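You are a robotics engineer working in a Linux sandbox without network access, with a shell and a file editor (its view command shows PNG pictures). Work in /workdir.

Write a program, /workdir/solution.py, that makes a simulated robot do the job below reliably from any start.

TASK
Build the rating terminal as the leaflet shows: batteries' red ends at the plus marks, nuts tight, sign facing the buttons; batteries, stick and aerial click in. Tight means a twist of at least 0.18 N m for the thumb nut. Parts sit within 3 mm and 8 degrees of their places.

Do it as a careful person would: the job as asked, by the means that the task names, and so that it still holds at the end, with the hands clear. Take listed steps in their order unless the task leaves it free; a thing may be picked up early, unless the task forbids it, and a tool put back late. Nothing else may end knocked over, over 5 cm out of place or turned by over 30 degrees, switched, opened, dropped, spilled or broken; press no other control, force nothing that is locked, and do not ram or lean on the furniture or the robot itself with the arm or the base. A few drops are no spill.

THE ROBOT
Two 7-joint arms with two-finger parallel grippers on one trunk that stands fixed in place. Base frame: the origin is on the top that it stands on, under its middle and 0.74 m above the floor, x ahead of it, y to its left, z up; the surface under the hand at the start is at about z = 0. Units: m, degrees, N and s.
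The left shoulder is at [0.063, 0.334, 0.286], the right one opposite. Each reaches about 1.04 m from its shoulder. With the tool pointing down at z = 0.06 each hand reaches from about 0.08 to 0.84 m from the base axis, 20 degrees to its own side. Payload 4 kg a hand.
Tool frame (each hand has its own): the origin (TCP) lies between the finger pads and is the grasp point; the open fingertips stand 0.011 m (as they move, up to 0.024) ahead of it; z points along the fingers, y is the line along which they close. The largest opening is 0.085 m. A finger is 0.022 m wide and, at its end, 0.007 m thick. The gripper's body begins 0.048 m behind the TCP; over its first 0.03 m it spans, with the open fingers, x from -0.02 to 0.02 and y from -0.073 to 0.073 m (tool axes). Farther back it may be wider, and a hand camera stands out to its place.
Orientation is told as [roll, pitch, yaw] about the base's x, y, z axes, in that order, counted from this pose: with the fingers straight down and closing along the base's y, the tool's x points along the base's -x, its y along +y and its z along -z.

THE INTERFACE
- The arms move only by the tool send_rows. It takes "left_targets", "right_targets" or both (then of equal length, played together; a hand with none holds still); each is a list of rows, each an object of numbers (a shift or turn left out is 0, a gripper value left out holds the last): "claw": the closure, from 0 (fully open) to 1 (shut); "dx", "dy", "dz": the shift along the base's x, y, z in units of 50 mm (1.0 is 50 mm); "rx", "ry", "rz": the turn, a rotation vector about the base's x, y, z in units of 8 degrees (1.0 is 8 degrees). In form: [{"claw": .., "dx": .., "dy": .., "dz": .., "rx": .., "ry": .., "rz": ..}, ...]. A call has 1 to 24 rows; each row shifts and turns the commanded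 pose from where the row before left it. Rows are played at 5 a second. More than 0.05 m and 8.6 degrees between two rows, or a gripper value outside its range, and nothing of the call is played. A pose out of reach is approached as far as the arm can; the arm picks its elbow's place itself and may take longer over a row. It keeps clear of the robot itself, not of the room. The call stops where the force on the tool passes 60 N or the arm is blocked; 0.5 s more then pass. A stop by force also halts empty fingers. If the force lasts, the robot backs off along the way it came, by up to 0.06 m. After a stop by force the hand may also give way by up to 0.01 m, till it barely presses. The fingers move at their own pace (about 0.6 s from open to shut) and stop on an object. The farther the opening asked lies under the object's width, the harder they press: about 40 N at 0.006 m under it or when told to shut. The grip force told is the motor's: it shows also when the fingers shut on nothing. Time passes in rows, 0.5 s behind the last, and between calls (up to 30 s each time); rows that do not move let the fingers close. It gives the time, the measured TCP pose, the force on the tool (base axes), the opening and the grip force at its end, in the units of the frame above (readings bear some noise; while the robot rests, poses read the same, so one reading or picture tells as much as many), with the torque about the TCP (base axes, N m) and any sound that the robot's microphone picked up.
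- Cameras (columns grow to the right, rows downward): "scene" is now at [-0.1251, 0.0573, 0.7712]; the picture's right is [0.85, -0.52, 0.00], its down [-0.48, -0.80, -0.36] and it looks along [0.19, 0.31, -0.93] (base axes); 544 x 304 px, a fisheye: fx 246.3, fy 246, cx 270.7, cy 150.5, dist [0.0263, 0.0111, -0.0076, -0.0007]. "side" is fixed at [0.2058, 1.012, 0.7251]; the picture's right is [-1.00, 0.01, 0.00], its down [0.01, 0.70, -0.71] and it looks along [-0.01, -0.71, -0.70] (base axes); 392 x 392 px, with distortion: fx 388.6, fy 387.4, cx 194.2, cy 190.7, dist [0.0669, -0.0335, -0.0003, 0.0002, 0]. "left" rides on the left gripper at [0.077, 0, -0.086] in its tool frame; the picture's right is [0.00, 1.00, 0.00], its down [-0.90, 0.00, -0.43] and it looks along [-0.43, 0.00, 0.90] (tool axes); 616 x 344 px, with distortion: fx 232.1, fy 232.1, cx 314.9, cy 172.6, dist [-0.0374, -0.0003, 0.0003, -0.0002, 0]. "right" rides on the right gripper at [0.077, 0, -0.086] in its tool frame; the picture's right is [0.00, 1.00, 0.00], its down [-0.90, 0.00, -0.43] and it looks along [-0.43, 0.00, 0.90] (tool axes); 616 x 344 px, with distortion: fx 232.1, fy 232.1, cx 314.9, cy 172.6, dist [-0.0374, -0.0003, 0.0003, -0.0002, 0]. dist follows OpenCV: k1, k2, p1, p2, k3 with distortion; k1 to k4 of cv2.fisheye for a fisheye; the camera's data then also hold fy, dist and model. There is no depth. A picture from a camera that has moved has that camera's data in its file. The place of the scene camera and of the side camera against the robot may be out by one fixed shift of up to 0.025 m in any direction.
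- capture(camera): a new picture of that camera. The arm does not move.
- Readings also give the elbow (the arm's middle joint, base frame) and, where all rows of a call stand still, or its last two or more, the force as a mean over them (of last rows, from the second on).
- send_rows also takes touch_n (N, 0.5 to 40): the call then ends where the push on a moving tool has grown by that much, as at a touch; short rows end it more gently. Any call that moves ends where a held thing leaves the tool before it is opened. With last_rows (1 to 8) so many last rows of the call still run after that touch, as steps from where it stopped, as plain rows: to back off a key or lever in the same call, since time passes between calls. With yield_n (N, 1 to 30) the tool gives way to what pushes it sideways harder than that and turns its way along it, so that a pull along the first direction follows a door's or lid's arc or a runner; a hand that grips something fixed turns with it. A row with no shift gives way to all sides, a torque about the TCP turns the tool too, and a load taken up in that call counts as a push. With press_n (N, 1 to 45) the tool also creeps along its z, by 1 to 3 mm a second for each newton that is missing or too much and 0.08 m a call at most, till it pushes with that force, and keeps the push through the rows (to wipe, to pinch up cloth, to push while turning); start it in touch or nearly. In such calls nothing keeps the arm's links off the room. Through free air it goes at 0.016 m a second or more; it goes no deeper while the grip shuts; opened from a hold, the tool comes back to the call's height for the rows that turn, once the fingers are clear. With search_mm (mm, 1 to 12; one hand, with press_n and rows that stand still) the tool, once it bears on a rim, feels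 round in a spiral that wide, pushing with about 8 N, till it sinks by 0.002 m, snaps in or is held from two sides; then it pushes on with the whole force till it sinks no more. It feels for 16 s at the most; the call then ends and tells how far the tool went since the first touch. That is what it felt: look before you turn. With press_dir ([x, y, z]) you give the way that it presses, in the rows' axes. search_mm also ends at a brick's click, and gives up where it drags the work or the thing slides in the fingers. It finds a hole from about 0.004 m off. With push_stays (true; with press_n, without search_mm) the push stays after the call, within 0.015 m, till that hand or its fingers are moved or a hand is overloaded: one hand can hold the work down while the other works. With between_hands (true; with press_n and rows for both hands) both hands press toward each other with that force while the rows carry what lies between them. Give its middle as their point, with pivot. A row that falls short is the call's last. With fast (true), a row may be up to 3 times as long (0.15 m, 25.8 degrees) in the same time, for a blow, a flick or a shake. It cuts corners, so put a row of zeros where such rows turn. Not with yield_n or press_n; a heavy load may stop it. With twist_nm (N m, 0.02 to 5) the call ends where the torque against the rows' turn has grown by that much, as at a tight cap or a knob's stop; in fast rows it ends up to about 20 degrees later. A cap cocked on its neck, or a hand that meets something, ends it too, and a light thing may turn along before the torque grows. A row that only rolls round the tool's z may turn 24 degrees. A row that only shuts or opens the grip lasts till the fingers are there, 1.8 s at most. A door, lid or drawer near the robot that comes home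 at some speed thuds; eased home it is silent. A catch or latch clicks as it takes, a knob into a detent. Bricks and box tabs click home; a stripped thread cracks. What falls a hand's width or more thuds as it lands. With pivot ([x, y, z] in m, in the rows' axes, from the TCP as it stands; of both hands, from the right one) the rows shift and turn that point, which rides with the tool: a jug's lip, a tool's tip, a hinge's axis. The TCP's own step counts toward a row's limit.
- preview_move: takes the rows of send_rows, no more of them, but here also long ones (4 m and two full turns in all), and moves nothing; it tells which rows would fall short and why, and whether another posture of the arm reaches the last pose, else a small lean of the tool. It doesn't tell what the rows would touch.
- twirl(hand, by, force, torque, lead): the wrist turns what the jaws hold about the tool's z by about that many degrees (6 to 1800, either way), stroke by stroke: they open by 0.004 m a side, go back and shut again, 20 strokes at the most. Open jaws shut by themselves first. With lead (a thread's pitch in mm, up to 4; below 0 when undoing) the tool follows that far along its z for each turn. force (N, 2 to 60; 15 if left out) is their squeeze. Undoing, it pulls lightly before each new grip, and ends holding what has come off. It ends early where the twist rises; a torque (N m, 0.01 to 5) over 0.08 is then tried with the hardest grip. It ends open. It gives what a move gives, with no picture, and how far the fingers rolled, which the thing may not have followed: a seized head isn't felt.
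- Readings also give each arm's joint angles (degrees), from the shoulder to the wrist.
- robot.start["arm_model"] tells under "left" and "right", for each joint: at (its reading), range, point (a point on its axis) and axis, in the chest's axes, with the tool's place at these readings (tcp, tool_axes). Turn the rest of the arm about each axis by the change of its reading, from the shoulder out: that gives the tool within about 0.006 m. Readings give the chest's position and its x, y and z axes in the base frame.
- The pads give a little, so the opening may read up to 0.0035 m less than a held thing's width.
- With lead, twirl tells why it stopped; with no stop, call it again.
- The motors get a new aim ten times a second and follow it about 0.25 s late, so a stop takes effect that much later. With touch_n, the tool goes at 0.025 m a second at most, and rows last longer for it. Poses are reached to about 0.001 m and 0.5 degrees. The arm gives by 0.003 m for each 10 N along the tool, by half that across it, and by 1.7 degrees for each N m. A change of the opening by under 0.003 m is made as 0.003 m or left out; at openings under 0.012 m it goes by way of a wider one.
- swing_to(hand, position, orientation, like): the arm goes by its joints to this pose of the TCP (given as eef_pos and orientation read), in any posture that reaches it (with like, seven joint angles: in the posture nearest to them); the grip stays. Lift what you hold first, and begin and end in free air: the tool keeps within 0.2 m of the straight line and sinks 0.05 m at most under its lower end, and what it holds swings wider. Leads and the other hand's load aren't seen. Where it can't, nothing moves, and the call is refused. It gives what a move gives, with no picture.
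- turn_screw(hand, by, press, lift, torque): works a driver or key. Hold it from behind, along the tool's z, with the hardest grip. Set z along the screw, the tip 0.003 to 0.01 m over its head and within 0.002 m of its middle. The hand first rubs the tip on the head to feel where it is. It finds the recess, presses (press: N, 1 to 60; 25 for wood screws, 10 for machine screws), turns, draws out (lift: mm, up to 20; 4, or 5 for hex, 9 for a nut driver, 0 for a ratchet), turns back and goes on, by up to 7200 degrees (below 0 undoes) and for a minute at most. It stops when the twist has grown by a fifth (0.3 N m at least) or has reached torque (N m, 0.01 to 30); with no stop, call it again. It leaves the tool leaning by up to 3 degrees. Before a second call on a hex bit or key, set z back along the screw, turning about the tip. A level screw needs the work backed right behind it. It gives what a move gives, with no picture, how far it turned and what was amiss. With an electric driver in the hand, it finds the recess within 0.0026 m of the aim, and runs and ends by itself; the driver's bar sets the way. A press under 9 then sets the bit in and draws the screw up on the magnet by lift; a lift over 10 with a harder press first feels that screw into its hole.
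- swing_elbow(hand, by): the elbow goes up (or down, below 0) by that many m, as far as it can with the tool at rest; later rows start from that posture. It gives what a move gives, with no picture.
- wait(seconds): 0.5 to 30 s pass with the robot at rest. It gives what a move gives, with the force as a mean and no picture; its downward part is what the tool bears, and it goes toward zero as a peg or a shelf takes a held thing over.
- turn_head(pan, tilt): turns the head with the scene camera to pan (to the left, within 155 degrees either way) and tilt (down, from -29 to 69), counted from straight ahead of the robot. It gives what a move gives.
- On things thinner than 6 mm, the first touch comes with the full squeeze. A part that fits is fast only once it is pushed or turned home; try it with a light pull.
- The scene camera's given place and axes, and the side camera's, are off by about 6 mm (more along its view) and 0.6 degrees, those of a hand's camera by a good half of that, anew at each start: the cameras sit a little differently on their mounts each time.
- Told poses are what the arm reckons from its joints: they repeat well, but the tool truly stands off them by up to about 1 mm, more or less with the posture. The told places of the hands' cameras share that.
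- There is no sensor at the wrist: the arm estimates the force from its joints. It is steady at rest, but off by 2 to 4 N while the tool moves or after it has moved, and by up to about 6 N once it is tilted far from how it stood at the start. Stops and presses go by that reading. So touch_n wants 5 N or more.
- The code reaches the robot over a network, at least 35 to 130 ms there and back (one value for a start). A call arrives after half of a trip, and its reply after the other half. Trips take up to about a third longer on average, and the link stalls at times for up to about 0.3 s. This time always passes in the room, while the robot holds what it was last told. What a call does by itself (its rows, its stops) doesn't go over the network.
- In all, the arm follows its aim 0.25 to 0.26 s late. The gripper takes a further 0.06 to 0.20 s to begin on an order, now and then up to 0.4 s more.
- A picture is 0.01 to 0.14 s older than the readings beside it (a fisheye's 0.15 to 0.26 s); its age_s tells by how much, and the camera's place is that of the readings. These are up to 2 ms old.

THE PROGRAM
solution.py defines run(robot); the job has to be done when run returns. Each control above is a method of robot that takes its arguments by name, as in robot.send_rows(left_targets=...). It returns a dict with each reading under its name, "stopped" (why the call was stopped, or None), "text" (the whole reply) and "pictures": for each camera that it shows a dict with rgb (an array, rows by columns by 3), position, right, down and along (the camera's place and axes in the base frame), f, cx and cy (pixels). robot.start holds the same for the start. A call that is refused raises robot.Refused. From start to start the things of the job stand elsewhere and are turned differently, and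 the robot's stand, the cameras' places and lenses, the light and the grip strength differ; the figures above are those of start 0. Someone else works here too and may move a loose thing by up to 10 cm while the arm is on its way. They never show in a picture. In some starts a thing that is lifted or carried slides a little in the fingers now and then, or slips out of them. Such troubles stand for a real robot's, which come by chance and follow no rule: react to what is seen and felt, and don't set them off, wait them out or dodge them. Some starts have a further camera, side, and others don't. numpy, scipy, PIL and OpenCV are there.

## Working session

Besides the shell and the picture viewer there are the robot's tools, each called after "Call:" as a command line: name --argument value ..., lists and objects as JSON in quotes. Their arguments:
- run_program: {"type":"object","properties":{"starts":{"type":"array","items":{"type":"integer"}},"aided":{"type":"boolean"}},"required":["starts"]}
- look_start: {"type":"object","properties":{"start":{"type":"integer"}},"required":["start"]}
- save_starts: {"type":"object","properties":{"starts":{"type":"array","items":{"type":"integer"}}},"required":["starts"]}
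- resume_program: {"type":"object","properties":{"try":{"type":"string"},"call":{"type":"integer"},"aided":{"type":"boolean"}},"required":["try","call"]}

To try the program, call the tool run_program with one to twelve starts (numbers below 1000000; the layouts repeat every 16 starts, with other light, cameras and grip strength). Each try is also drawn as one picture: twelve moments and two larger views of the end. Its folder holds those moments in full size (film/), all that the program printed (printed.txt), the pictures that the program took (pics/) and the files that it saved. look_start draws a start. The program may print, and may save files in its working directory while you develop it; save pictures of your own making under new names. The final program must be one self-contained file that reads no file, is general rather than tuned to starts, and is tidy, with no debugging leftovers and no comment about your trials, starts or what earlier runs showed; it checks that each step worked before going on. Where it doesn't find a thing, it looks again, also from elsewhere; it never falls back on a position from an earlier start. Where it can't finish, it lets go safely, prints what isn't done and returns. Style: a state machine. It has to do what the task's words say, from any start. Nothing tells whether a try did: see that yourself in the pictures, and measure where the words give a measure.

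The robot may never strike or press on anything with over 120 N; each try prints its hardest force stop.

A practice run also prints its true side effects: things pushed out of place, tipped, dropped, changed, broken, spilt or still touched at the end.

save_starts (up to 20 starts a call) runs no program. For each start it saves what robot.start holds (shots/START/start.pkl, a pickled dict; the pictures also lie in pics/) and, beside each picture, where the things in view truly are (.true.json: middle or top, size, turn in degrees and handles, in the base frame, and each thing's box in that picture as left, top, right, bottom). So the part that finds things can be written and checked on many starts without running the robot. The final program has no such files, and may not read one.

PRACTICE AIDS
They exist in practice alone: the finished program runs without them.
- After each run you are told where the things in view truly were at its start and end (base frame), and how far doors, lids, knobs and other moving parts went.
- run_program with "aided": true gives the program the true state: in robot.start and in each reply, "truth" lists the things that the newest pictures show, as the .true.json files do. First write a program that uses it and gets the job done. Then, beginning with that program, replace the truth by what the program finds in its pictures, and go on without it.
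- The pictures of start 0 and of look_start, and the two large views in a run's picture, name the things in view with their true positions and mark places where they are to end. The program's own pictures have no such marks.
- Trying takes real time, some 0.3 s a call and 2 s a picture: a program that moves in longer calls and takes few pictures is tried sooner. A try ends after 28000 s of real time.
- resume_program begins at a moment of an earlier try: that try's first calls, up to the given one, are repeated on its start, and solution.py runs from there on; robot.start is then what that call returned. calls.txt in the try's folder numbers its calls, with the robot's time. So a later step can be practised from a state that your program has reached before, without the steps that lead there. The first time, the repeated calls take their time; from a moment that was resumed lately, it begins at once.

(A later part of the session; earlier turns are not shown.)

Call:
run_program --starts '[163,164,165,166,167,168,169,170,171,172,173,174]'

```text
start 163: the program ran to its end; ended at 1224 s after 658 calls; force stops 0; side effects: none; picture: runs/066_start163/film.png
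truly, at the start (base frame, m): terminal case middle [0.242, 0.405, 0.022], turned -100.0 degrees; switch board middle [0.396, 0.703, 0.02], turned -89.0 degrees; face plate middle [0.209, 0.749, 0.025], turned -172.0 degrees; one-star button middle [0.215, 0.025, 0.02], turned -90.0 degrees; two-star button middle [0.107, 0.253, 0.015], turned 16.0 degrees; three-star button middle [0.088, -0.053, 0.015], turned -139.0 degrees; four-star button middle [0.215, 0.125, 0.02], turned -90.0 degrees; five-star button middle [0.025, 0.151, 0.015], turned 33.0 degrees; counter sign middle [0.38, 0.075, 0.05], turned -90.0 degrees; battery middle [0.412, 0.267, 0.007], turned -108.0 degrees; battery middle [0.368, 0.337, 0.007], turned -83.0 degrees; battery middle [0.452, 0.032, 0.007], turned -25.0 degrees; thumb nut middle [0.323, 0.12, 0.019], turned -90.0 degrees; thumb nut middle [0.326, -0.021, 0.019], turned -106.0 degrees; memory stick middle [0.37, 0.165, 0.025], turned -90.0 degrees; aerial middle [0.37, -0.015, 0.052], turned -90.0 degrees
truly, at the end (base frame, m): terminal case middle [0.242, 0.404, 0.022], turned -100.0 degrees; switch board middle [0.208, 0.41, 0.018], turned -100.0 degrees; face plate middle [0.241, 0.404, 0.04], turned -100.0 degrees; one-star button middle [0.224, 0.493, 0.032], turned 50.0 degrees; two-star button middle [0.216, 0.451, 0.032], turned 110.0 degrees; three-star button middle [0.209, 0.41, 0.032], turned -13.0 degrees; four-star button middle [0.201, 0.369, 0.032], turned -116.0 degrees; five-star button middle [0.194, 0.328, 0.032], turned 38.0 degrees; counter sign middle [0.286, 0.396, 0.074], turned -100.0 degrees; battery middle [0.277, 0.398, 0.019], turned -100.0 degrees; battery middle [0.289, 0.464, 0.019],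 turned -101.0 degrees; battery middle [0.265, 0.332, 0.019], turned -102.0 degrees; thumb nut middle [0.257, 0.287, 0.041], turned -97.0 degrees; thumb nut middle [0.298, 0.509, 0.041], turned -62.0 degrees; memory stick middle [0.299, 0.463, 0.06], turned -100.0 degrees; aerial middle [0.275, 0.33, 0.078], turned -70.0 degrees
The terminal is built.

start 164: the program ran to its end; ended at 1224 s after 668 calls; force stops 0; side effects: none; picture: runs/066_start164/film.png
truly, at the start (base frame, m): terminal case middle [0.305, 0.256, 0.022], turned -91.0 degrees; switch board middle [0.361, 0.526, 0.02], turned -87.0 degrees; face plate middle [0.206, 0.604, 0.022], turned 115.0 degrees; one-star button middle [0.042, 0.072, 0.015], turned -179.0 degrees; two-star button middle [0.105, 0.058, 0.015], turned -18.0 degrees; three-star button middle [0.131, -0.147, 0.015], turned 149.0 degrees; four-star button middle [0.215, 0.025, 0.02], turned -90.0 degrees; five-star button middle [0.215, -0.025, 0.02], turned -90.0 degrees; counter sign middle [0.38, -0.025, 0.05], turned -90.0 degrees; battery middle [0.129, 0.229, 0.007], turned 129.0 degrees; battery middle [0.321, -0.211, 0.007], turned 94.0 degrees; battery middle [0.275, 0.052, 0.019], turned 173.0 degrees; thumb nut middle [0.334, 0.05, 0.019], turned 5.0 degrees; thumb nut middle [0.333, -0.108, 0.019], turned 16.0 degrees; memory stick middle [0.37, 0.065, 0.025], turned -90.0 degrees; aerial middle [0.37, -0.115, 0.052], turned -90.0 degrees
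truly, at the end (base frame, m): terminal case middle [0.304, 0.255, 0.022], turned -91.0 degrees; switch board middle [0.27, 0.255, 0.018], turned -91.0 degrees; face plate middle [0.304, 0.255, 0.04], turned -91.0 degrees; one-star button middle [0.272, 0.339, 0.032], turned 29.0 degrees; two-star button middle [0.271, 0.297, 0.032], turned -35.0 degrees; three-star button middle [0.27, 0.255, 0.032], turned 163.0 degrees; four-star button middle [0.269, 0.213, 0.032], turned -76.0 degrees; five-star button middle [0.268, 0.171, 0.032], turned -76.0 degrees; counter sign middle [0.348, 0.253, 0.073], turned -91.0 degrees; battery middle [0.338, 0.187, 0.019], turned -92.0 degrees; battery middle [0.34, 0.254, 0.019], turned -92.0 degrees; battery middle [0.341, 0.321, 0.019], turned -90.0 degrees; thumb nut middle [0.337, 0.141, 0.041], turned -17.0 degrees; thumb nut middle [0.342, 0.367, 0.041], turned 32.0 degrees; memory stick middle [0.351, 0.321, 0.06], turned -92.0 degrees; aerial middle [0.348, 0.187, 0.078], turned -62.0 degrees
The terminal is built.

start 165: the program ran to its end; ended at 1407 s after 792 calls; force stops 0; side effects: none; picture: runs/066_start165/film.png
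truly, at the start (base frame, m): terminal case middle [0.32, 0.218, 0.022], turned 73.0 degrees; switch board middle [0.348, 0.581, 0.02], turned -76.0 degrees; face plate middle [0.225, 0.551, 0.024], turned -76.0 degrees; one-star button middle [0.215, -0.125, 0.02], turned -90.0 degrees; two-star button middle [0.121, 0.106, 0.015], turned 30.0 degrees; three-star button middle [0.287, -0.288, 0.015], turned -73.0 degrees; four-star button middle [0.173, -0.033, 0.015], turned 96.0 degrees; five-star button middle [0.126, -0.088, 0.015], turned 70.0 degrees; counter sign middle [0.38, -0.075, 0.05], turned -90.0 degrees; battery middle [0.123, -0.212, 0.007], turned 158.0 degrees; battery middle [0.302, 0.021, 0.019], turned 41.0 degrees; battery middle [0.455, -0.143, 0.007], turned 129.0 degrees; thumb nut middle [0.346, -0.056, 0.019], turned 29.0 degrees; thumb nut middle [0.291, -0.222, 0.007], turned -170.0 degrees; memory stick middle [0.37, 0.015, 0.025], turned -90.0 degrees; aerial middle [0.37, -0.165, 0.052], turned -90.0 degrees
truly, at the end (base frame, m): terminal case middle [0.319, 0.218, 0.022], turned 73.0 degrees; switch board middle [0.352, 0.208, 0.018], turned -106.0 degrees; face plate middle [0.319, 0.218, 0.04], turned 74.0 degrees; one-star button middle [0.328, 0.127, 0.032], turned -46.0 degrees; two-star button middle [0.34, 0.168, 0.032], turned 0.0 degrees; three-star button middle [0.352, 0.208, 0.032], turned 75.0 degrees; four-star button middle [0.363, 0.249, 0.032], turned 39.0 degrees; five-star button middle [0.375, 0.289, 0.032], turned -171.0 degrees; counter sign middle [0.275, 0.232, 0.074], turned 74.0 degrees; battery middle [0.284, 0.228, 0.019], turned 73.0 degrees; battery middle [0.265, 0.164, 0.019], turned 73.0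 degrees; battery middle [0.304, 0.292, 0.019], turned 74.0 degrees; thumb nut middle [0.252, 0.119, 0.041], turned 80.0 degrees; thumb nut middle [0.317, 0.336, 0.041], turned 102.0 degrees; memory stick middle [0.256, 0.168, 0.06], turned 73.0 degrees; aerial middle [0.294, 0.295, 0.078], turned -49.0 degrees
The terminal is built.

start 166: the program ran to its end; ended at 1435 s after 765 calls; force stops 1, the hardest at 60 N; side effects: none; picture: runs/066_start166/film.png
truly, at the start (base frame, m): terminal case middle [0.302, 0.067, 0.022], turned 101.0 degrees; switch board middle [0.449, 0.421, 0.02], turned -79.0 degrees; face plate middle [0.267, 0.409, 0.024], turned 180.0 degrees; one-star button middle [0.215, -0.275, 0.02], turned -90.0 degrees; two-star button middle [0.137, 0.014, 0.015], turned -168.0 degrees; three-star button middle [0.046, -0.171, 0.015], turned 70.0 degrees; four-star button middle [0.176, -0.173, 0.015], turned -146.0 degrees; five-star button middle [0.107, -0.162, 0.015], turned -179.0 degrees; counter sign middle [0.38, -0.225, 0.05], turned -90.0 degrees; battery middle [0.3, -0.217, 0.019], turned 179.0 degrees; battery middle [0.316, -0.394, 0.007], turned 1.0 degrees; battery middle [0.444, -0.234, 0.007], turned -124.0 degrees; thumb nut middle [0.271, -0.12, 0.019], turned -106.0 degrees; thumb nut middle [0.315, -0.279, 0.019], turned 136.0 degrees; memory stick middle [0.37, -0.135, 0.025], turned -90.0 degrees; aerial middle [0.37, -0.315, 0.052], turned -90.0 degrees
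truly, at the end (base frame, m): terminal case middle [0.299, 0.067, 0.022], turned 99.0 degrees; switch board middle [0.333, 0.072, 0.018], turned -81.0 degrees; face plate middle [0.299, 0.067, 0.04], turned 99.0 degrees; one-star button middle [0.346, -0.011, 0.032], turned -67.0 degrees; two-star button middle [0.34, 0.031, 0.032], turned -174.0 degrees; three-star button middle [0.334, 0.072, 0.032], turned -70.0 degrees; four-star button middle [0.327, 0.114, 0.032], turned -2.0 degrees; five-star button middle [0.32, 0.155, 0.032], turned -156.0 degrees; counter sign middle [0.253, 0.059, 0.074], turned 99.0 degrees; battery middle [0.264, 0.061, 0.019], turned 100.0 degrees; battery middle [0.274, -0.005, 0.019], turned 99.0 degrees; battery middle [0.254, 0.127, 0.019], turned 99.0 degrees; thumb nut middle [0.247, 0.173, 0.041], turned 38.0 degrees; thumb nut middle [0.281, -0.051, 0.041], turned 137.0 degrees; memory stick middle [0.264, -0.006, 0.06], turned 101.0 degrees; aerial middle [0.244, 0.126, 0.078], turned -21.0 degrees
The terminal is built.

start 167: the program ran to its end; ended at 1551 s after 869 calls; force stops 0; side effects: none; picture: runs/066_start167/film.png
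truly, at the start (base frame, m): terminal case middle [0.275, 0.289, 0.022], turned 0.0 degrees; switch board middle [0.325, 0.546, 0.02], turned -112.0 degrees; face plate middle [0.208, 0.594, 0.024], turned -112.0 degrees; one-star button middle [0.102, -0.066, 0.015], turned -143.0 degrees; two-star button middle [0.267, 0.084, 0.015], turned 73.0 degrees; three-star button middle [0.091, -0.162, 0.015], turned -67.0 degrees; four-star button middle [0.054, 0.119, 0.015], turned 106.0 degrees; five-star button middle [0.221, -0.054, 0.02], turned -91.0 degrees; counter sign middle [0.386, -0.055, 0.05], turned -91.0 degrees; battery middle [0.236, -0.201, 0.007], turned -6.0 degrees; battery middle [0.455, -0.134, 0.007], turned 93.0 degrees; battery middle [0.481, -0.064, 0.007], turned 105.0 degrees; thumb nut middle [0.33, -0.01, 0.019], turned -91.0 degrees; thumb nut middle [0.356, -0.092, 0.019], turned -15.0 degrees; memory stick middle [0.377, 0.035, 0.025], turned -91.0 degrees; aerial middle [0.376, -0.145, 0.052], turned -91.0 degrees
truly, at the end (base frame, m): terminal case middle [0.315, 0.248, 0.022], turned -24.0 degrees; switch board middle [0.301, 0.217, 0.018], turned 156.0 degrees; face plate middle [0.315, 0.247, 0.04], turned -25.0 degrees; one-star button middle [0.224, 0.251, 0.032], turned -19.0 degrees; two-star button middle [0.262, 0.234, 0.032], turned -6.0 degrees; three-star button middle [0.301, 0.217, 0.032], turned -60.0 degrees; four-star button middle [0.339, 0.2, 0.032], turned 22.0 degrees; five-star button middle [0.377, 0.182, 0.032], turned -71.0 degrees; counter sign middle [0.335, 0.288, 0.074], turned -25.0 degrees; battery middle [0.269, 0.308, 0.019], turned -24.0 degrees; battery middle [0.391, 0.253, 0.019],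 turned -24.0 degrees; battery middle [0.33, 0.28, 0.019], turned -25.0 degrees; thumb nut middle [0.433, 0.234, 0.041], turned -80.0 degrees; thumb nut middle [0.227, 0.327, 0.041], turned 129.0 degrees; memory stick middle [0.273, 0.317, 0.06], turned -23.0 degrees; aerial middle [0.395, 0.261, 0.078], turned -100.0 degrees
The terminal is built.

start 168: the program ran to its end; ended at 1270 s after 694 calls; force stops 0; side effects: none; picture: runs/066_start168/film.png
truly, at the start (base frame, m): terminal case middle [0.245, 0.167, 0.022], turned -94.0 degrees; switch board middle [0.348, 0.507, 0.02], turned -86.0 degrees; face plate middle [0.174, 0.565, 0.023], turned 121.0 degrees; one-star button middle [0.202, -0.244, 0.015], turned 13.0 degrees; two-star button middle [0.102, -0.009, 0.015], turned 130.0 degrees; three-star button middle [0.354, -0.305, 0.015], turned -130.0 degrees; four-star button middle [0.23, -0.078, 0.02], turned -86.0 degrees; five-star button middle [0.07, -0.111, 0.015], turned -94.0 degrees; counter sign middle [0.398, -0.116, 0.05], turned -86.0 degrees; battery middle [0.245, -0.017, 0.019], turned -172.0 degrees; battery middle [0.124, 0.037, 0.007], turned 24.0 degrees; battery middle [0.466, -0.184, 0.007], turned -101.0 degrees; thumb nut middle [0.338, -0.075, 0.019], turned -86.0 degrees; thumb nut middle [0.37, -0.156, 0.019], turned -164.0 degrees; memory stick middle [0.382, -0.027, 0.025], turned -86.0 degrees; aerial middle [0.394, -0.207, 0.052], turned -86.0 degrees
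truly, at the end (base frame, m): terminal case middle [0.244, 0.167, 0.022], turned -94.0 degrees; switch board middle [0.211, 0.17, 0.018], turned -94.0 degrees; face plate middle [0.244, 0.168, 0.04], turned -94.0 degrees; one-star button middle [0.216, 0.253, 0.032], turned -7.0 degrees; two-star button middle [0.213, 0.211, 0.032], turned -174.0 degrees; three-star button middle [0.21, 0.169, 0.032], turned -60.0 degrees; four-star button middle [0.208, 0.128, 0.032], turned -75.0 degrees; five-star button middle [0.205, 0.086, 0.032], turned -68.0 degrees; counter sign middle [0.29, 0.165, 0.074], turned -94.0 degrees; battery middle [0.285, 0.232, 0.019], turned -95.0 degrees; battery middle [0.28, 0.165, 0.019], turned -92.0 degrees; battery middle [0.276, 0.098, 0.019], turned -95.0 degrees; thumb nut middle [0.273, 0.052, 0.041], turned -100.0 degrees; thumb nut middle [0.288, 0.278, 0.041], turned -109.0 degrees; memory stick middle [0.294, 0.233, 0.06], turned -94.0 degrees; aerial middle [0.285, 0.098, 0.078], turned -45.0 degrees
The terminal is built.

start 169: the program ran to its end; ended at 1272 s after 671 calls; force stops 0; side effects: none; picture: runs/066_start169/film.png
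truly, at the start (base frame, m): terminal case middle [0.293, 0.235, 0.022], turned 85.0 degrees; switch board middle [0.345, 0.547, 0.02], turned -78.0 degrees; face plate middle [0.163, 0.565, 0.025], turned -169.0 degrees; one-star button middle [0.132, -0.146, 0.016], turned -33.0 degrees; two-star button middle [0.134, 0.033, 0.016], turned 163.0 degrees; three-star button middle [0.386, -0.266, 0.015], turned 64.0 degrees; four-star button middle [0.169, -0.025, 0.02], turned -91.0 degrees; five-star button middle [0.168, -0.075, 0.02], turned -91.0 degrees; counter sign middle [0.333, -0.077, 0.05], turned -91.0 degrees; battery middle [0.198, -0.243, 0.007], turned -153.0 degrees; battery middle [0.257, -0.187, 0.019], turned 174.0 degrees; battery middle [0.169, 0.142, 0.007], turned -20.0 degrees; thumb nut middle [0.277, -0.031, 0.019], turned -91.0 degrees; thumb nut middle [0.276, -0.121, 0.019], turned -91.0 degrees; memory stick middle [0.325, 0.013, 0.025], turned -91.0 degrees; aerial middle [0.322, -0.167, 0.052], turned -91.0 degrees
truly, at the end (base frame, m): terminal case middle [0.29, 0.224, 0.022], turned 94.0 degrees; switch board middle [0.324, 0.227, 0.018], turned -86.0 degrees; face plate middle [0.29, 0.225, 0.04], turned 94.0 degrees; one-star button middle [0.33, 0.143, 0.032], turned 125.0 degrees; two-star button middle [0.326, 0.185, 0.032], turned -133.0 degrees; three-star button middle [0.323, 0.227, 0.032], turned 128.0 degrees; four-star button middle [0.321, 0.269, 0.032], turned -87.0 degrees; five-star button middle [0.318, 0.311, 0.032], turned 33.0 degrees; counter sign middle [0.246, 0.222, 0.073], turned 94.0 degrees; battery middle [0.249, 0.288, 0.02], turned 93.0 degrees; battery middle [0.254, 0.222, 0.019], turned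 94.0 degrees; battery middle [0.259, 0.155, 0.019], turned 93.0 degrees; thumb nut middle [0.245, 0.334, 0.041], turned 147.0 degrees; thumb nut middle [0.262, 0.109, 0.041], turned -54.0 degrees; memory stick middle [0.249, 0.155, 0.06], turned 95.0 degrees; aerial middle [0.239, 0.288, 0.078], turned -42.0 degrees
The terminal is built.

start 170: the program ran to its end; ended at 1286 s after 721 calls; force stops 0; side effects: none; picture: runs/066_start170/film.png
truly, at the start (base frame, m): terminal case middle [0.227, 0.257, 0.022], turned 91.0 degrees; switch board middle [0.391, 0.559, 0.02], turned -91.0 degrees; face plate middle [0.201, 0.577, 0.024], turned -4.0 degrees; one-star button middle [0.084, -0.132, 0.015], turned -138.0 degrees; two-star button middle [0.153, 0.065, 0.02], turned -87.0 degrees; three-star button middle [0.096, -0.22, 0.015], turned -17.0 degrees; four-star button middle [0.155, 0.015, 0.02], turned -87.0 degrees; five-star button middle [0.158, -0.035, 0.02], turned -87.0 degrees; counter sign middle [0.323, -0.026, 0.05], turned -87.0 degrees; battery middle [0.274, -0.252, 0.007], turned -175.0 degrees; battery middle [0.07, -0.045, 0.007], turned 81.0 degrees; battery middle [0.271, -0.143, 0.019], turned 45.0 degrees; thumb nut middle [0.261, 0.049, 0.019], turned 58.0 degrees; thumb nut middle [0.259, -0.045, 0.019], turned 63.0 degrees; memory stick middle [0.308, 0.063, 0.025], turned -87.0 degrees; aerial middle [0.318, -0.117, 0.052], turned -87.0 degrees
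truly, at the end (base frame, m): terminal case middle [0.285, 0.268, 0.022], turned 67.0 degrees; switch board middle [0.316, 0.254, 0.018], turned -114.0 degrees; face plate middle [0.286, 0.268, 0.04], turned 67.0 degrees; one-star button middle [0.283, 0.178, 0.032], turned -160.0 degrees; two-star button middle [0.299, 0.216, 0.032], turned -111.0 degrees; three-star button middle [0.316, 0.255, 0.032], turned -85.0 degrees; four-star button middle [0.333, 0.293, 0.032], turned -111.0 degrees; five-star button middle [0.35, 0.331, 0.032], turned -80.0 degrees; counter sign middle [0.243, 0.286, 0.074], turned 67.0 degrees; battery middle [0.252, 0.282, 0.02], turned 68.0 degrees; battery middle [0.279, 0.343, 0.019], turned 67.0 degrees; battery middle [0.225, 0.22, 0.019], turned 67.0 degrees; thumb nut middle [0.297, 0.386, 0.041], turned 81.0 degrees; thumb nut middle [0.207, 0.178, 0.041], turned 25.0 degrees; memory stick middle [0.217, 0.224, 0.06], turned 66.0 degrees; aerial middle [0.27, 0.347, 0.078], turned 55.0 degrees
The terminal is built.

start 171: the program ran to its end; ended at 1186 s after 654 calls; force stops 0; side effects: none; picture: runs/066_start171/film.png
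truly, at the start (base frame, m): terminal case middle [0.269, 0.263, 0.022], turned -96.0 degrees; switch board middle [0.313, 0.621, 0.02], turned -77.0 degrees; face plate middle [0.117, 0.61, 0.024], turned -44.0 degrees; one-star button middle [0.215, -0.075, 0.02], turned -90.0 degrees; two-star button middle [0.09, 0.135, 0.015], turned -52.0 degrees; three-star button middle [0.146, -0.118, 0.015], turned 88.0 degrees; four-star button middle [0.215, 0.025, 0.02], turned -90.0 degrees; five-star button middle [0.074, 0.045, 0.015], turned 83.0 degrees; counter sign middle [0.38, -0.025, 0.05], turned -90.0 degrees; battery middle [0.42, -0.142, 0.013], turned 153.0 degrees; battery middle [0.437, -0.091, 0.007], turned -45.0 degrees; battery middle [0.308, -0.18, 0.007], turned 76.0 degrees; thumb nut middle [0.323, 0.02, 0.019], turned -90.0 degrees; thumb nut middle [0.301, -0.103, 0.019], turned 51.0 degrees; memory stick middle [0.37, 0.065, 0.025], turned -90.0 degrees; aerial middle [0.37, -0.115, 0.052], turned -90.0 degrees
truly, at the end (base frame, m): terminal case middle [0.267, 0.262, 0.022], turned -97.0 degrees; switch board middle [0.233, 0.266, 0.018], turned -97.0 degrees; face plate middle [0.267, 0.262, 0.04], turned -97.0 degrees; one-star button middle [0.244, 0.35, 0.032], turned 38.0 degrees; two-star button middle [0.239, 0.308, 0.032], turned -74.0 degrees; three-star button middle [0.234, 0.267, 0.032], turned -153.0 degrees; four-star button middle [0.228, 0.225, 0.032], turned -82.0 degrees; five-star button middle [0.224, 0.183, 0.032], turned 105.0 degrees; counter sign middle [0.315, 0.257, 0.073], turned -97.0 degrees; battery middle [0.303, 0.258, 0.019], turned -96.0 degrees; battery middle [0.295, 0.192, 0.019], turned -98.0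 degrees; battery middle [0.311, 0.325, 0.019], turned -98.0 degrees; thumb nut middle [0.289, 0.146, 0.041], turned -115.0 degrees; thumb nut middle [0.316, 0.37, 0.041], turned 37.0 degrees; memory stick middle [0.321, 0.324, 0.06], turned -97.0 degrees; aerial middle [0.305, 0.19, 0.078], turned -53.0 degrees
The terminal is built.

start 172: the program ran to its end; ended at 1995 s after 1158 calls; force stops 0; side effects: none; picture: runs/066_start172/film.png
truly, at the start (base frame, m): terminal case middle [0.255, 0.341, 0.022], turned 180.0 degrees; switch board middle [0.265, 0.623, 0.02], turned -91.0 degrees; face plate middle [0.097, 0.599, 0.024], turned -75.0 degrees; one-star button middle [0.215, 0.025, 0.02], turned -90.0 degrees; two-star button middle [0.205, 0.217, 0.015], turned -27.0 degrees; three-star button middle [0.121, -0.041, 0.015], turned 144.0 degrees; four-star button middle [0.135, 0.187, 0.015], turned -16.0 degrees; five-star button middle [0.035, 0.079, 0.015], turned -98.0 degrees; counter sign middle [0.38, 0.075, 0.05], turned -90.0 degrees; battery middle [0.253, -0.09, 0.007], turned 42.0 degrees; battery middle [0.425, 0.103, 0.007], turned 106.0 degrees; battery middle [0.441, -0.023, 0.007], turned 30.0 degrees; thumb nut middle [0.323, 0.095, 0.019], turned 21.0 degrees; thumb nut middle [0.306, -0.022, 0.019], turned 116.0 degrees; memory stick middle [0.37, 0.165, 0.025], turned -90.0 degrees; aerial middle [0.37, -0.015, 0.052], turned -90.0 degrees
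truly, at the end (base frame, m): terminal case middle [0.296, 0.34, 0.022], turned -156.0 degrees; switch board middle [0.283, 0.371, 0.018], turned 24.0 degrees; face plate middle [0.297, 0.34, 0.04], turned -156.0 degrees; one-star button middle [0.36, 0.405, 0.032], turned -7.0 degrees; two-star button middle [0.322, 0.388, 0.032], turned -71.0 degrees; three-star button middle [0.283, 0.371, 0.032], turned 118.0 degrees; four-star button middle [0.245, 0.354, 0.032], turned 36.0 degrees; five-star button middle [0.206, 0.337, 0.032], turned 166.0 degrees; counter sign middle [0.316, 0.298, 0.073], turned -156.0 degrees; battery middle [0.372, 0.335, 0.019], turned -157.0 degrees; battery middle [0.25, 0.28, 0.019], turned -157.0 degrees; battery middle [0.311, 0.307, 0.019], turned -157.0 degrees; thumb nut middle [0.208, 0.261, 0.041], turned 84.0 degrees; thumb nut middle [0.414, 0.353, 0.041], turned -138.0 degrees; memory stick middle [0.377, 0.326, 0.06], turned -156.0 degrees; aerial middle [0.255, 0.271, 0.078], turned -65.0 degrees
The terminal is built.

start 173: the program ran to its end; ended at 1453 s after 802 calls; force stops 0; side effects: none; picture: runs/066_start173/film.png
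truly, at the start (base frame, m): terminal case middle [0.281, 0.27, 0.022], turned -84.0 degrees; switch board middle [0.321, 0.583, 0.02], turned -98.0 degrees; face plate middle [0.195, 0.601, 0.024], turned -98.0 degrees; one-star button middle [0.233, -0.101, 0.02], turned -90.0 degrees; two-star button middle [0.064, 0.191, 0.015], turned -126.0 degrees; three-star button middle [0.122, -0.09, 0.015], turned -127.0 degrees; four-star button middle [0.234, -0.001, 0.02], turned -90.0 degrees; five-star button middle [0.043, 0.097, 0.015], turned -51.0 degrees; counter sign middle [0.398, -0.052, 0.05], turned -90.0 degrees; battery middle [0.471, 0.058, 0.007], turned 94.0 degrees; battery middle [0.158, -0.191, 0.007], turned -127.0 degrees; battery middle [0.152, 0.077, 0.007], turned -126.0 degrees; thumb nut middle [0.348, 0.086, 0.012], turned 179.0 degrees; thumb nut middle [0.341, -0.097, 0.019], turned -90.0 degrees; memory stick middle [0.389, 0.038, 0.025], turned -90.0 degrees; aerial middle [0.388, -0.142, 0.052], turned -90.0 degrees
truly, at the end (base frame, m): terminal case middle [0.28, 0.269, 0.022], turned -84.0 degrees; switch board middle [0.246, 0.266, 0.018], turned -84.0 degrees; face plate middle [0.28, 0.269, 0.04], turned -84.0 degrees; one-star button middle [0.238, 0.349, 0.032], turned 51.0 degrees; two-star button middle [0.242, 0.308, 0.032], turned -44.0 degrees; three-star button middle [0.246, 0.266, 0.032], turned -91.0 degrees; four-star button middle [0.251, 0.224, 0.032], turned -84.0 degrees; five-star button middle [0.255, 0.182, 0.032], turned -75.0 degrees; counter sign middle [0.325, 0.274, 0.074], turned -84.0 degrees; battery middle [0.316, 0.273, 0.019], turned -85.0 degrees; battery middle [0.309, 0.34, 0.019],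 turned -83.0 degrees; battery middle [0.323, 0.206, 0.019], turned -85.0 degrees; thumb nut middle [0.328, 0.161, 0.041], turned -179.0 degrees; thumb nut middle [0.304, 0.386, 0.041], turned -49.0 degrees; memory stick middle [0.319, 0.341, 0.06], turned -85.0 degrees; aerial middle [0.333, 0.207, 0.078], turned -55.0 degrees
The terminal is built.

start 174: the program ran to its end; ended at 1649 s after 930 calls; force stops 0; side effects: none; picture: runs/066_start174/film.png
truly, at the start (base frame, m): terminal case middle [0.252, 0.167, 0.022], turned -91.0 degrees; switch board middle [0.362, 0.482, 0.02], turned -85.0 degrees; face plate middle [0.235, 0.471, 0.024], turned -85.0 degrees; one-star button middle [0.21, -0.26, 0.016], turned 8.0 degrees; two-star button middle [0.039, 0.121, 0.015], turned 122.0 degrees; three-star button middle [0.178, -0.323, 0.015], turned -170.0 degrees; four-star button middle [0.215, -0.075, 0.02], turned -90.0 degrees; five-star button middle [0.07, -0.128, 0.015], turned 123.0 degrees; counter sign middle [0.38, -0.125, 0.05], turned -90.0 degrees; battery middle [0.455, -0.133, 0.007], turned -131.0 degrees; battery middle [0.467, -0.08, 0.007], turned 67.0 degrees; battery middle [0.128, -0.093, 0.007], turned 104.0 degrees; thumb nut middle [0.317, -0.065, 0.019], turned 11.0 degrees; thumb nut middle [0.291, -0.214, 0.019], turned 92.0 degrees; memory stick middle [0.37, -0.035, 0.025], turned -90.0 degrees; aerial middle [0.37, -0.215, 0.052], turned -90.0 degrees
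truly, at the end (base frame, m): terminal case middle [0.252, 0.166, 0.022], turned -91.0 degrees; switch board middle [0.218, 0.166, 0.018], turned -91.0 degrees; face plate middle [0.252, 0.166, 0.04], turned -91.0 degrees; one-star button middle [0.22, 0.25, 0.032], turned -156.0 degrees; two-star button middle [0.219, 0.208, 0.032], turned 106.0 degrees; three-star button middle [0.218, 0.166, 0.032], turned 56.0 degrees; four-star button middle [0.217, 0.124, 0.032], turned -76.0 degrees; five-star button middle [0.216, 0.082, 0.032], turned 153.0 degrees; counter sign middle [0.296, 0.165, 0.073], turned -91.0 degrees; battery middle [0.288, 0.165, 0.019], turned -92.0 degrees; battery middle [0.287, 0.098, 0.019], turned -93.0 degrees; battery middle [0.289, 0.232, 0.019], turned -91.0 degrees; thumb nut middle [0.29, 0.278, 0.041], turned 16.0 degrees; thumb nut middle [0.286, 0.052, 0.041], turned 98.0 degrees; memory stick middle [0.299, 0.233, 0.06], turned -91.0 degrees; aerial middle [0.296, 0.098, 0.078], turned -45.0 degrees
The terminal is built.
```

```bash
cd /workdir; ls runs/066_start172; head -5 runs/066_start172/calls.txt; awk '{ $1="";$2="";$3=""; print}' runs/066_start*/calls.txt | sort | uniq -c | sort -rn | head -20; cat dev/sheet.py; cat runs/066_start172/elbow.txt | head -5
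```

```text
calls.txt
film
film.png
pics
printed.txt
solution.py
1 1.0 s send_rows
2 2.1 s send_rows
3 2.2 s preview_move
4 6.0 s send_rows
5 6.8 s send_rows
   5296    send_rows
   1722    capture
   1473    preview_move
    808    swing_to
     73    twirl
     10    wait
import sys; A=sys.argv[:]
exec(open('/workdir/dev/st.py').read())
run=A[1]; t0,t1=float(A[2]),float(A[3])
caps=[(int(l.split()[0]),float(l.split()[1])) for l in open('runs/'+run+'/calls.txt') if 'capture' in l]
caps=[c for c in caps if t0<c[1]<t1]; print(len(caps))
if len(caps)>30: caps=[caps[int(i)] for i in np.linspace(0,len(caps)-1,30)]
ims=[]
for n,t in caps:
    f=picfile(run,n); im=cv2.resize(cv2.imread(f),None,fx=.5,fy=.5,interpolation=cv2.INTER_AREA); p=json.load(open(f[:-3]+'json'))
    cv2.putText(im,f'{n} {t:.0f}s {f.split("_")[-1][0]} z{p["position"][2]:.2f}',(3,14),0,.5,(255,0,255),1); ims.append(im)
ims+=[ims[0]*0]*(-len(ims)%5)
cv2.imwrite(A[4],np.vstack([np.hstack(ims[i:i+5]) for i in range(0,len(ims),5)]))cat: runs/066_start172/elbow.txt: No such file or directory
```

View /workdir/runs/066_start172/film.png

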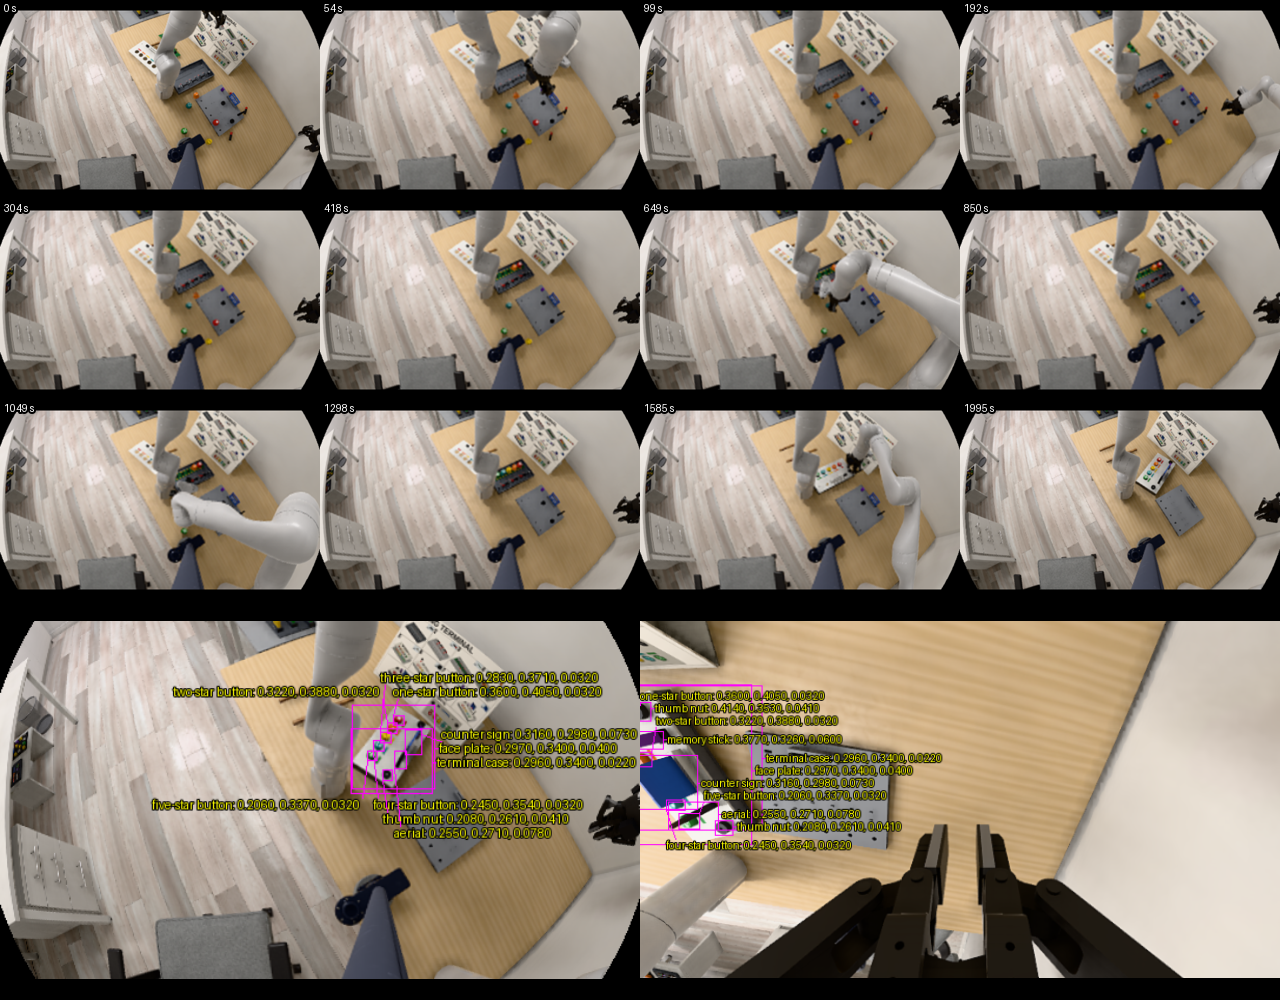

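```bash
cd /workdir; python dev/sheet.py 066_start172 430 800 v/a.png; python dev/sheet.py 066_start172 800 1200 v/b.png; grep -H wait runs/066_start*/calls.txt
```

```text
28
43
runs/066_start163/calls.txt:625 1176.6 s wait
runs/066_start165/calls.txt:210 297.9 s wait
runs/066_start165/calls.txt:705 1275.6 s wait
runs/066_start167/calls.txt:758 1372.1 s wait
runs/066_start170/calls.txt:242 337.1 s wait
runs/066_start172/calls.txt:341 446.2 s wait
runs/066_start172/calls.txt:710 1069.4 s wait
runs/066_start174/calls.txt:446 618.6 s wait
runs/066_start174/calls.txt:694 1258.6 s wait
runs/066_start174/calls.txt:793 1405.6 s wait
```

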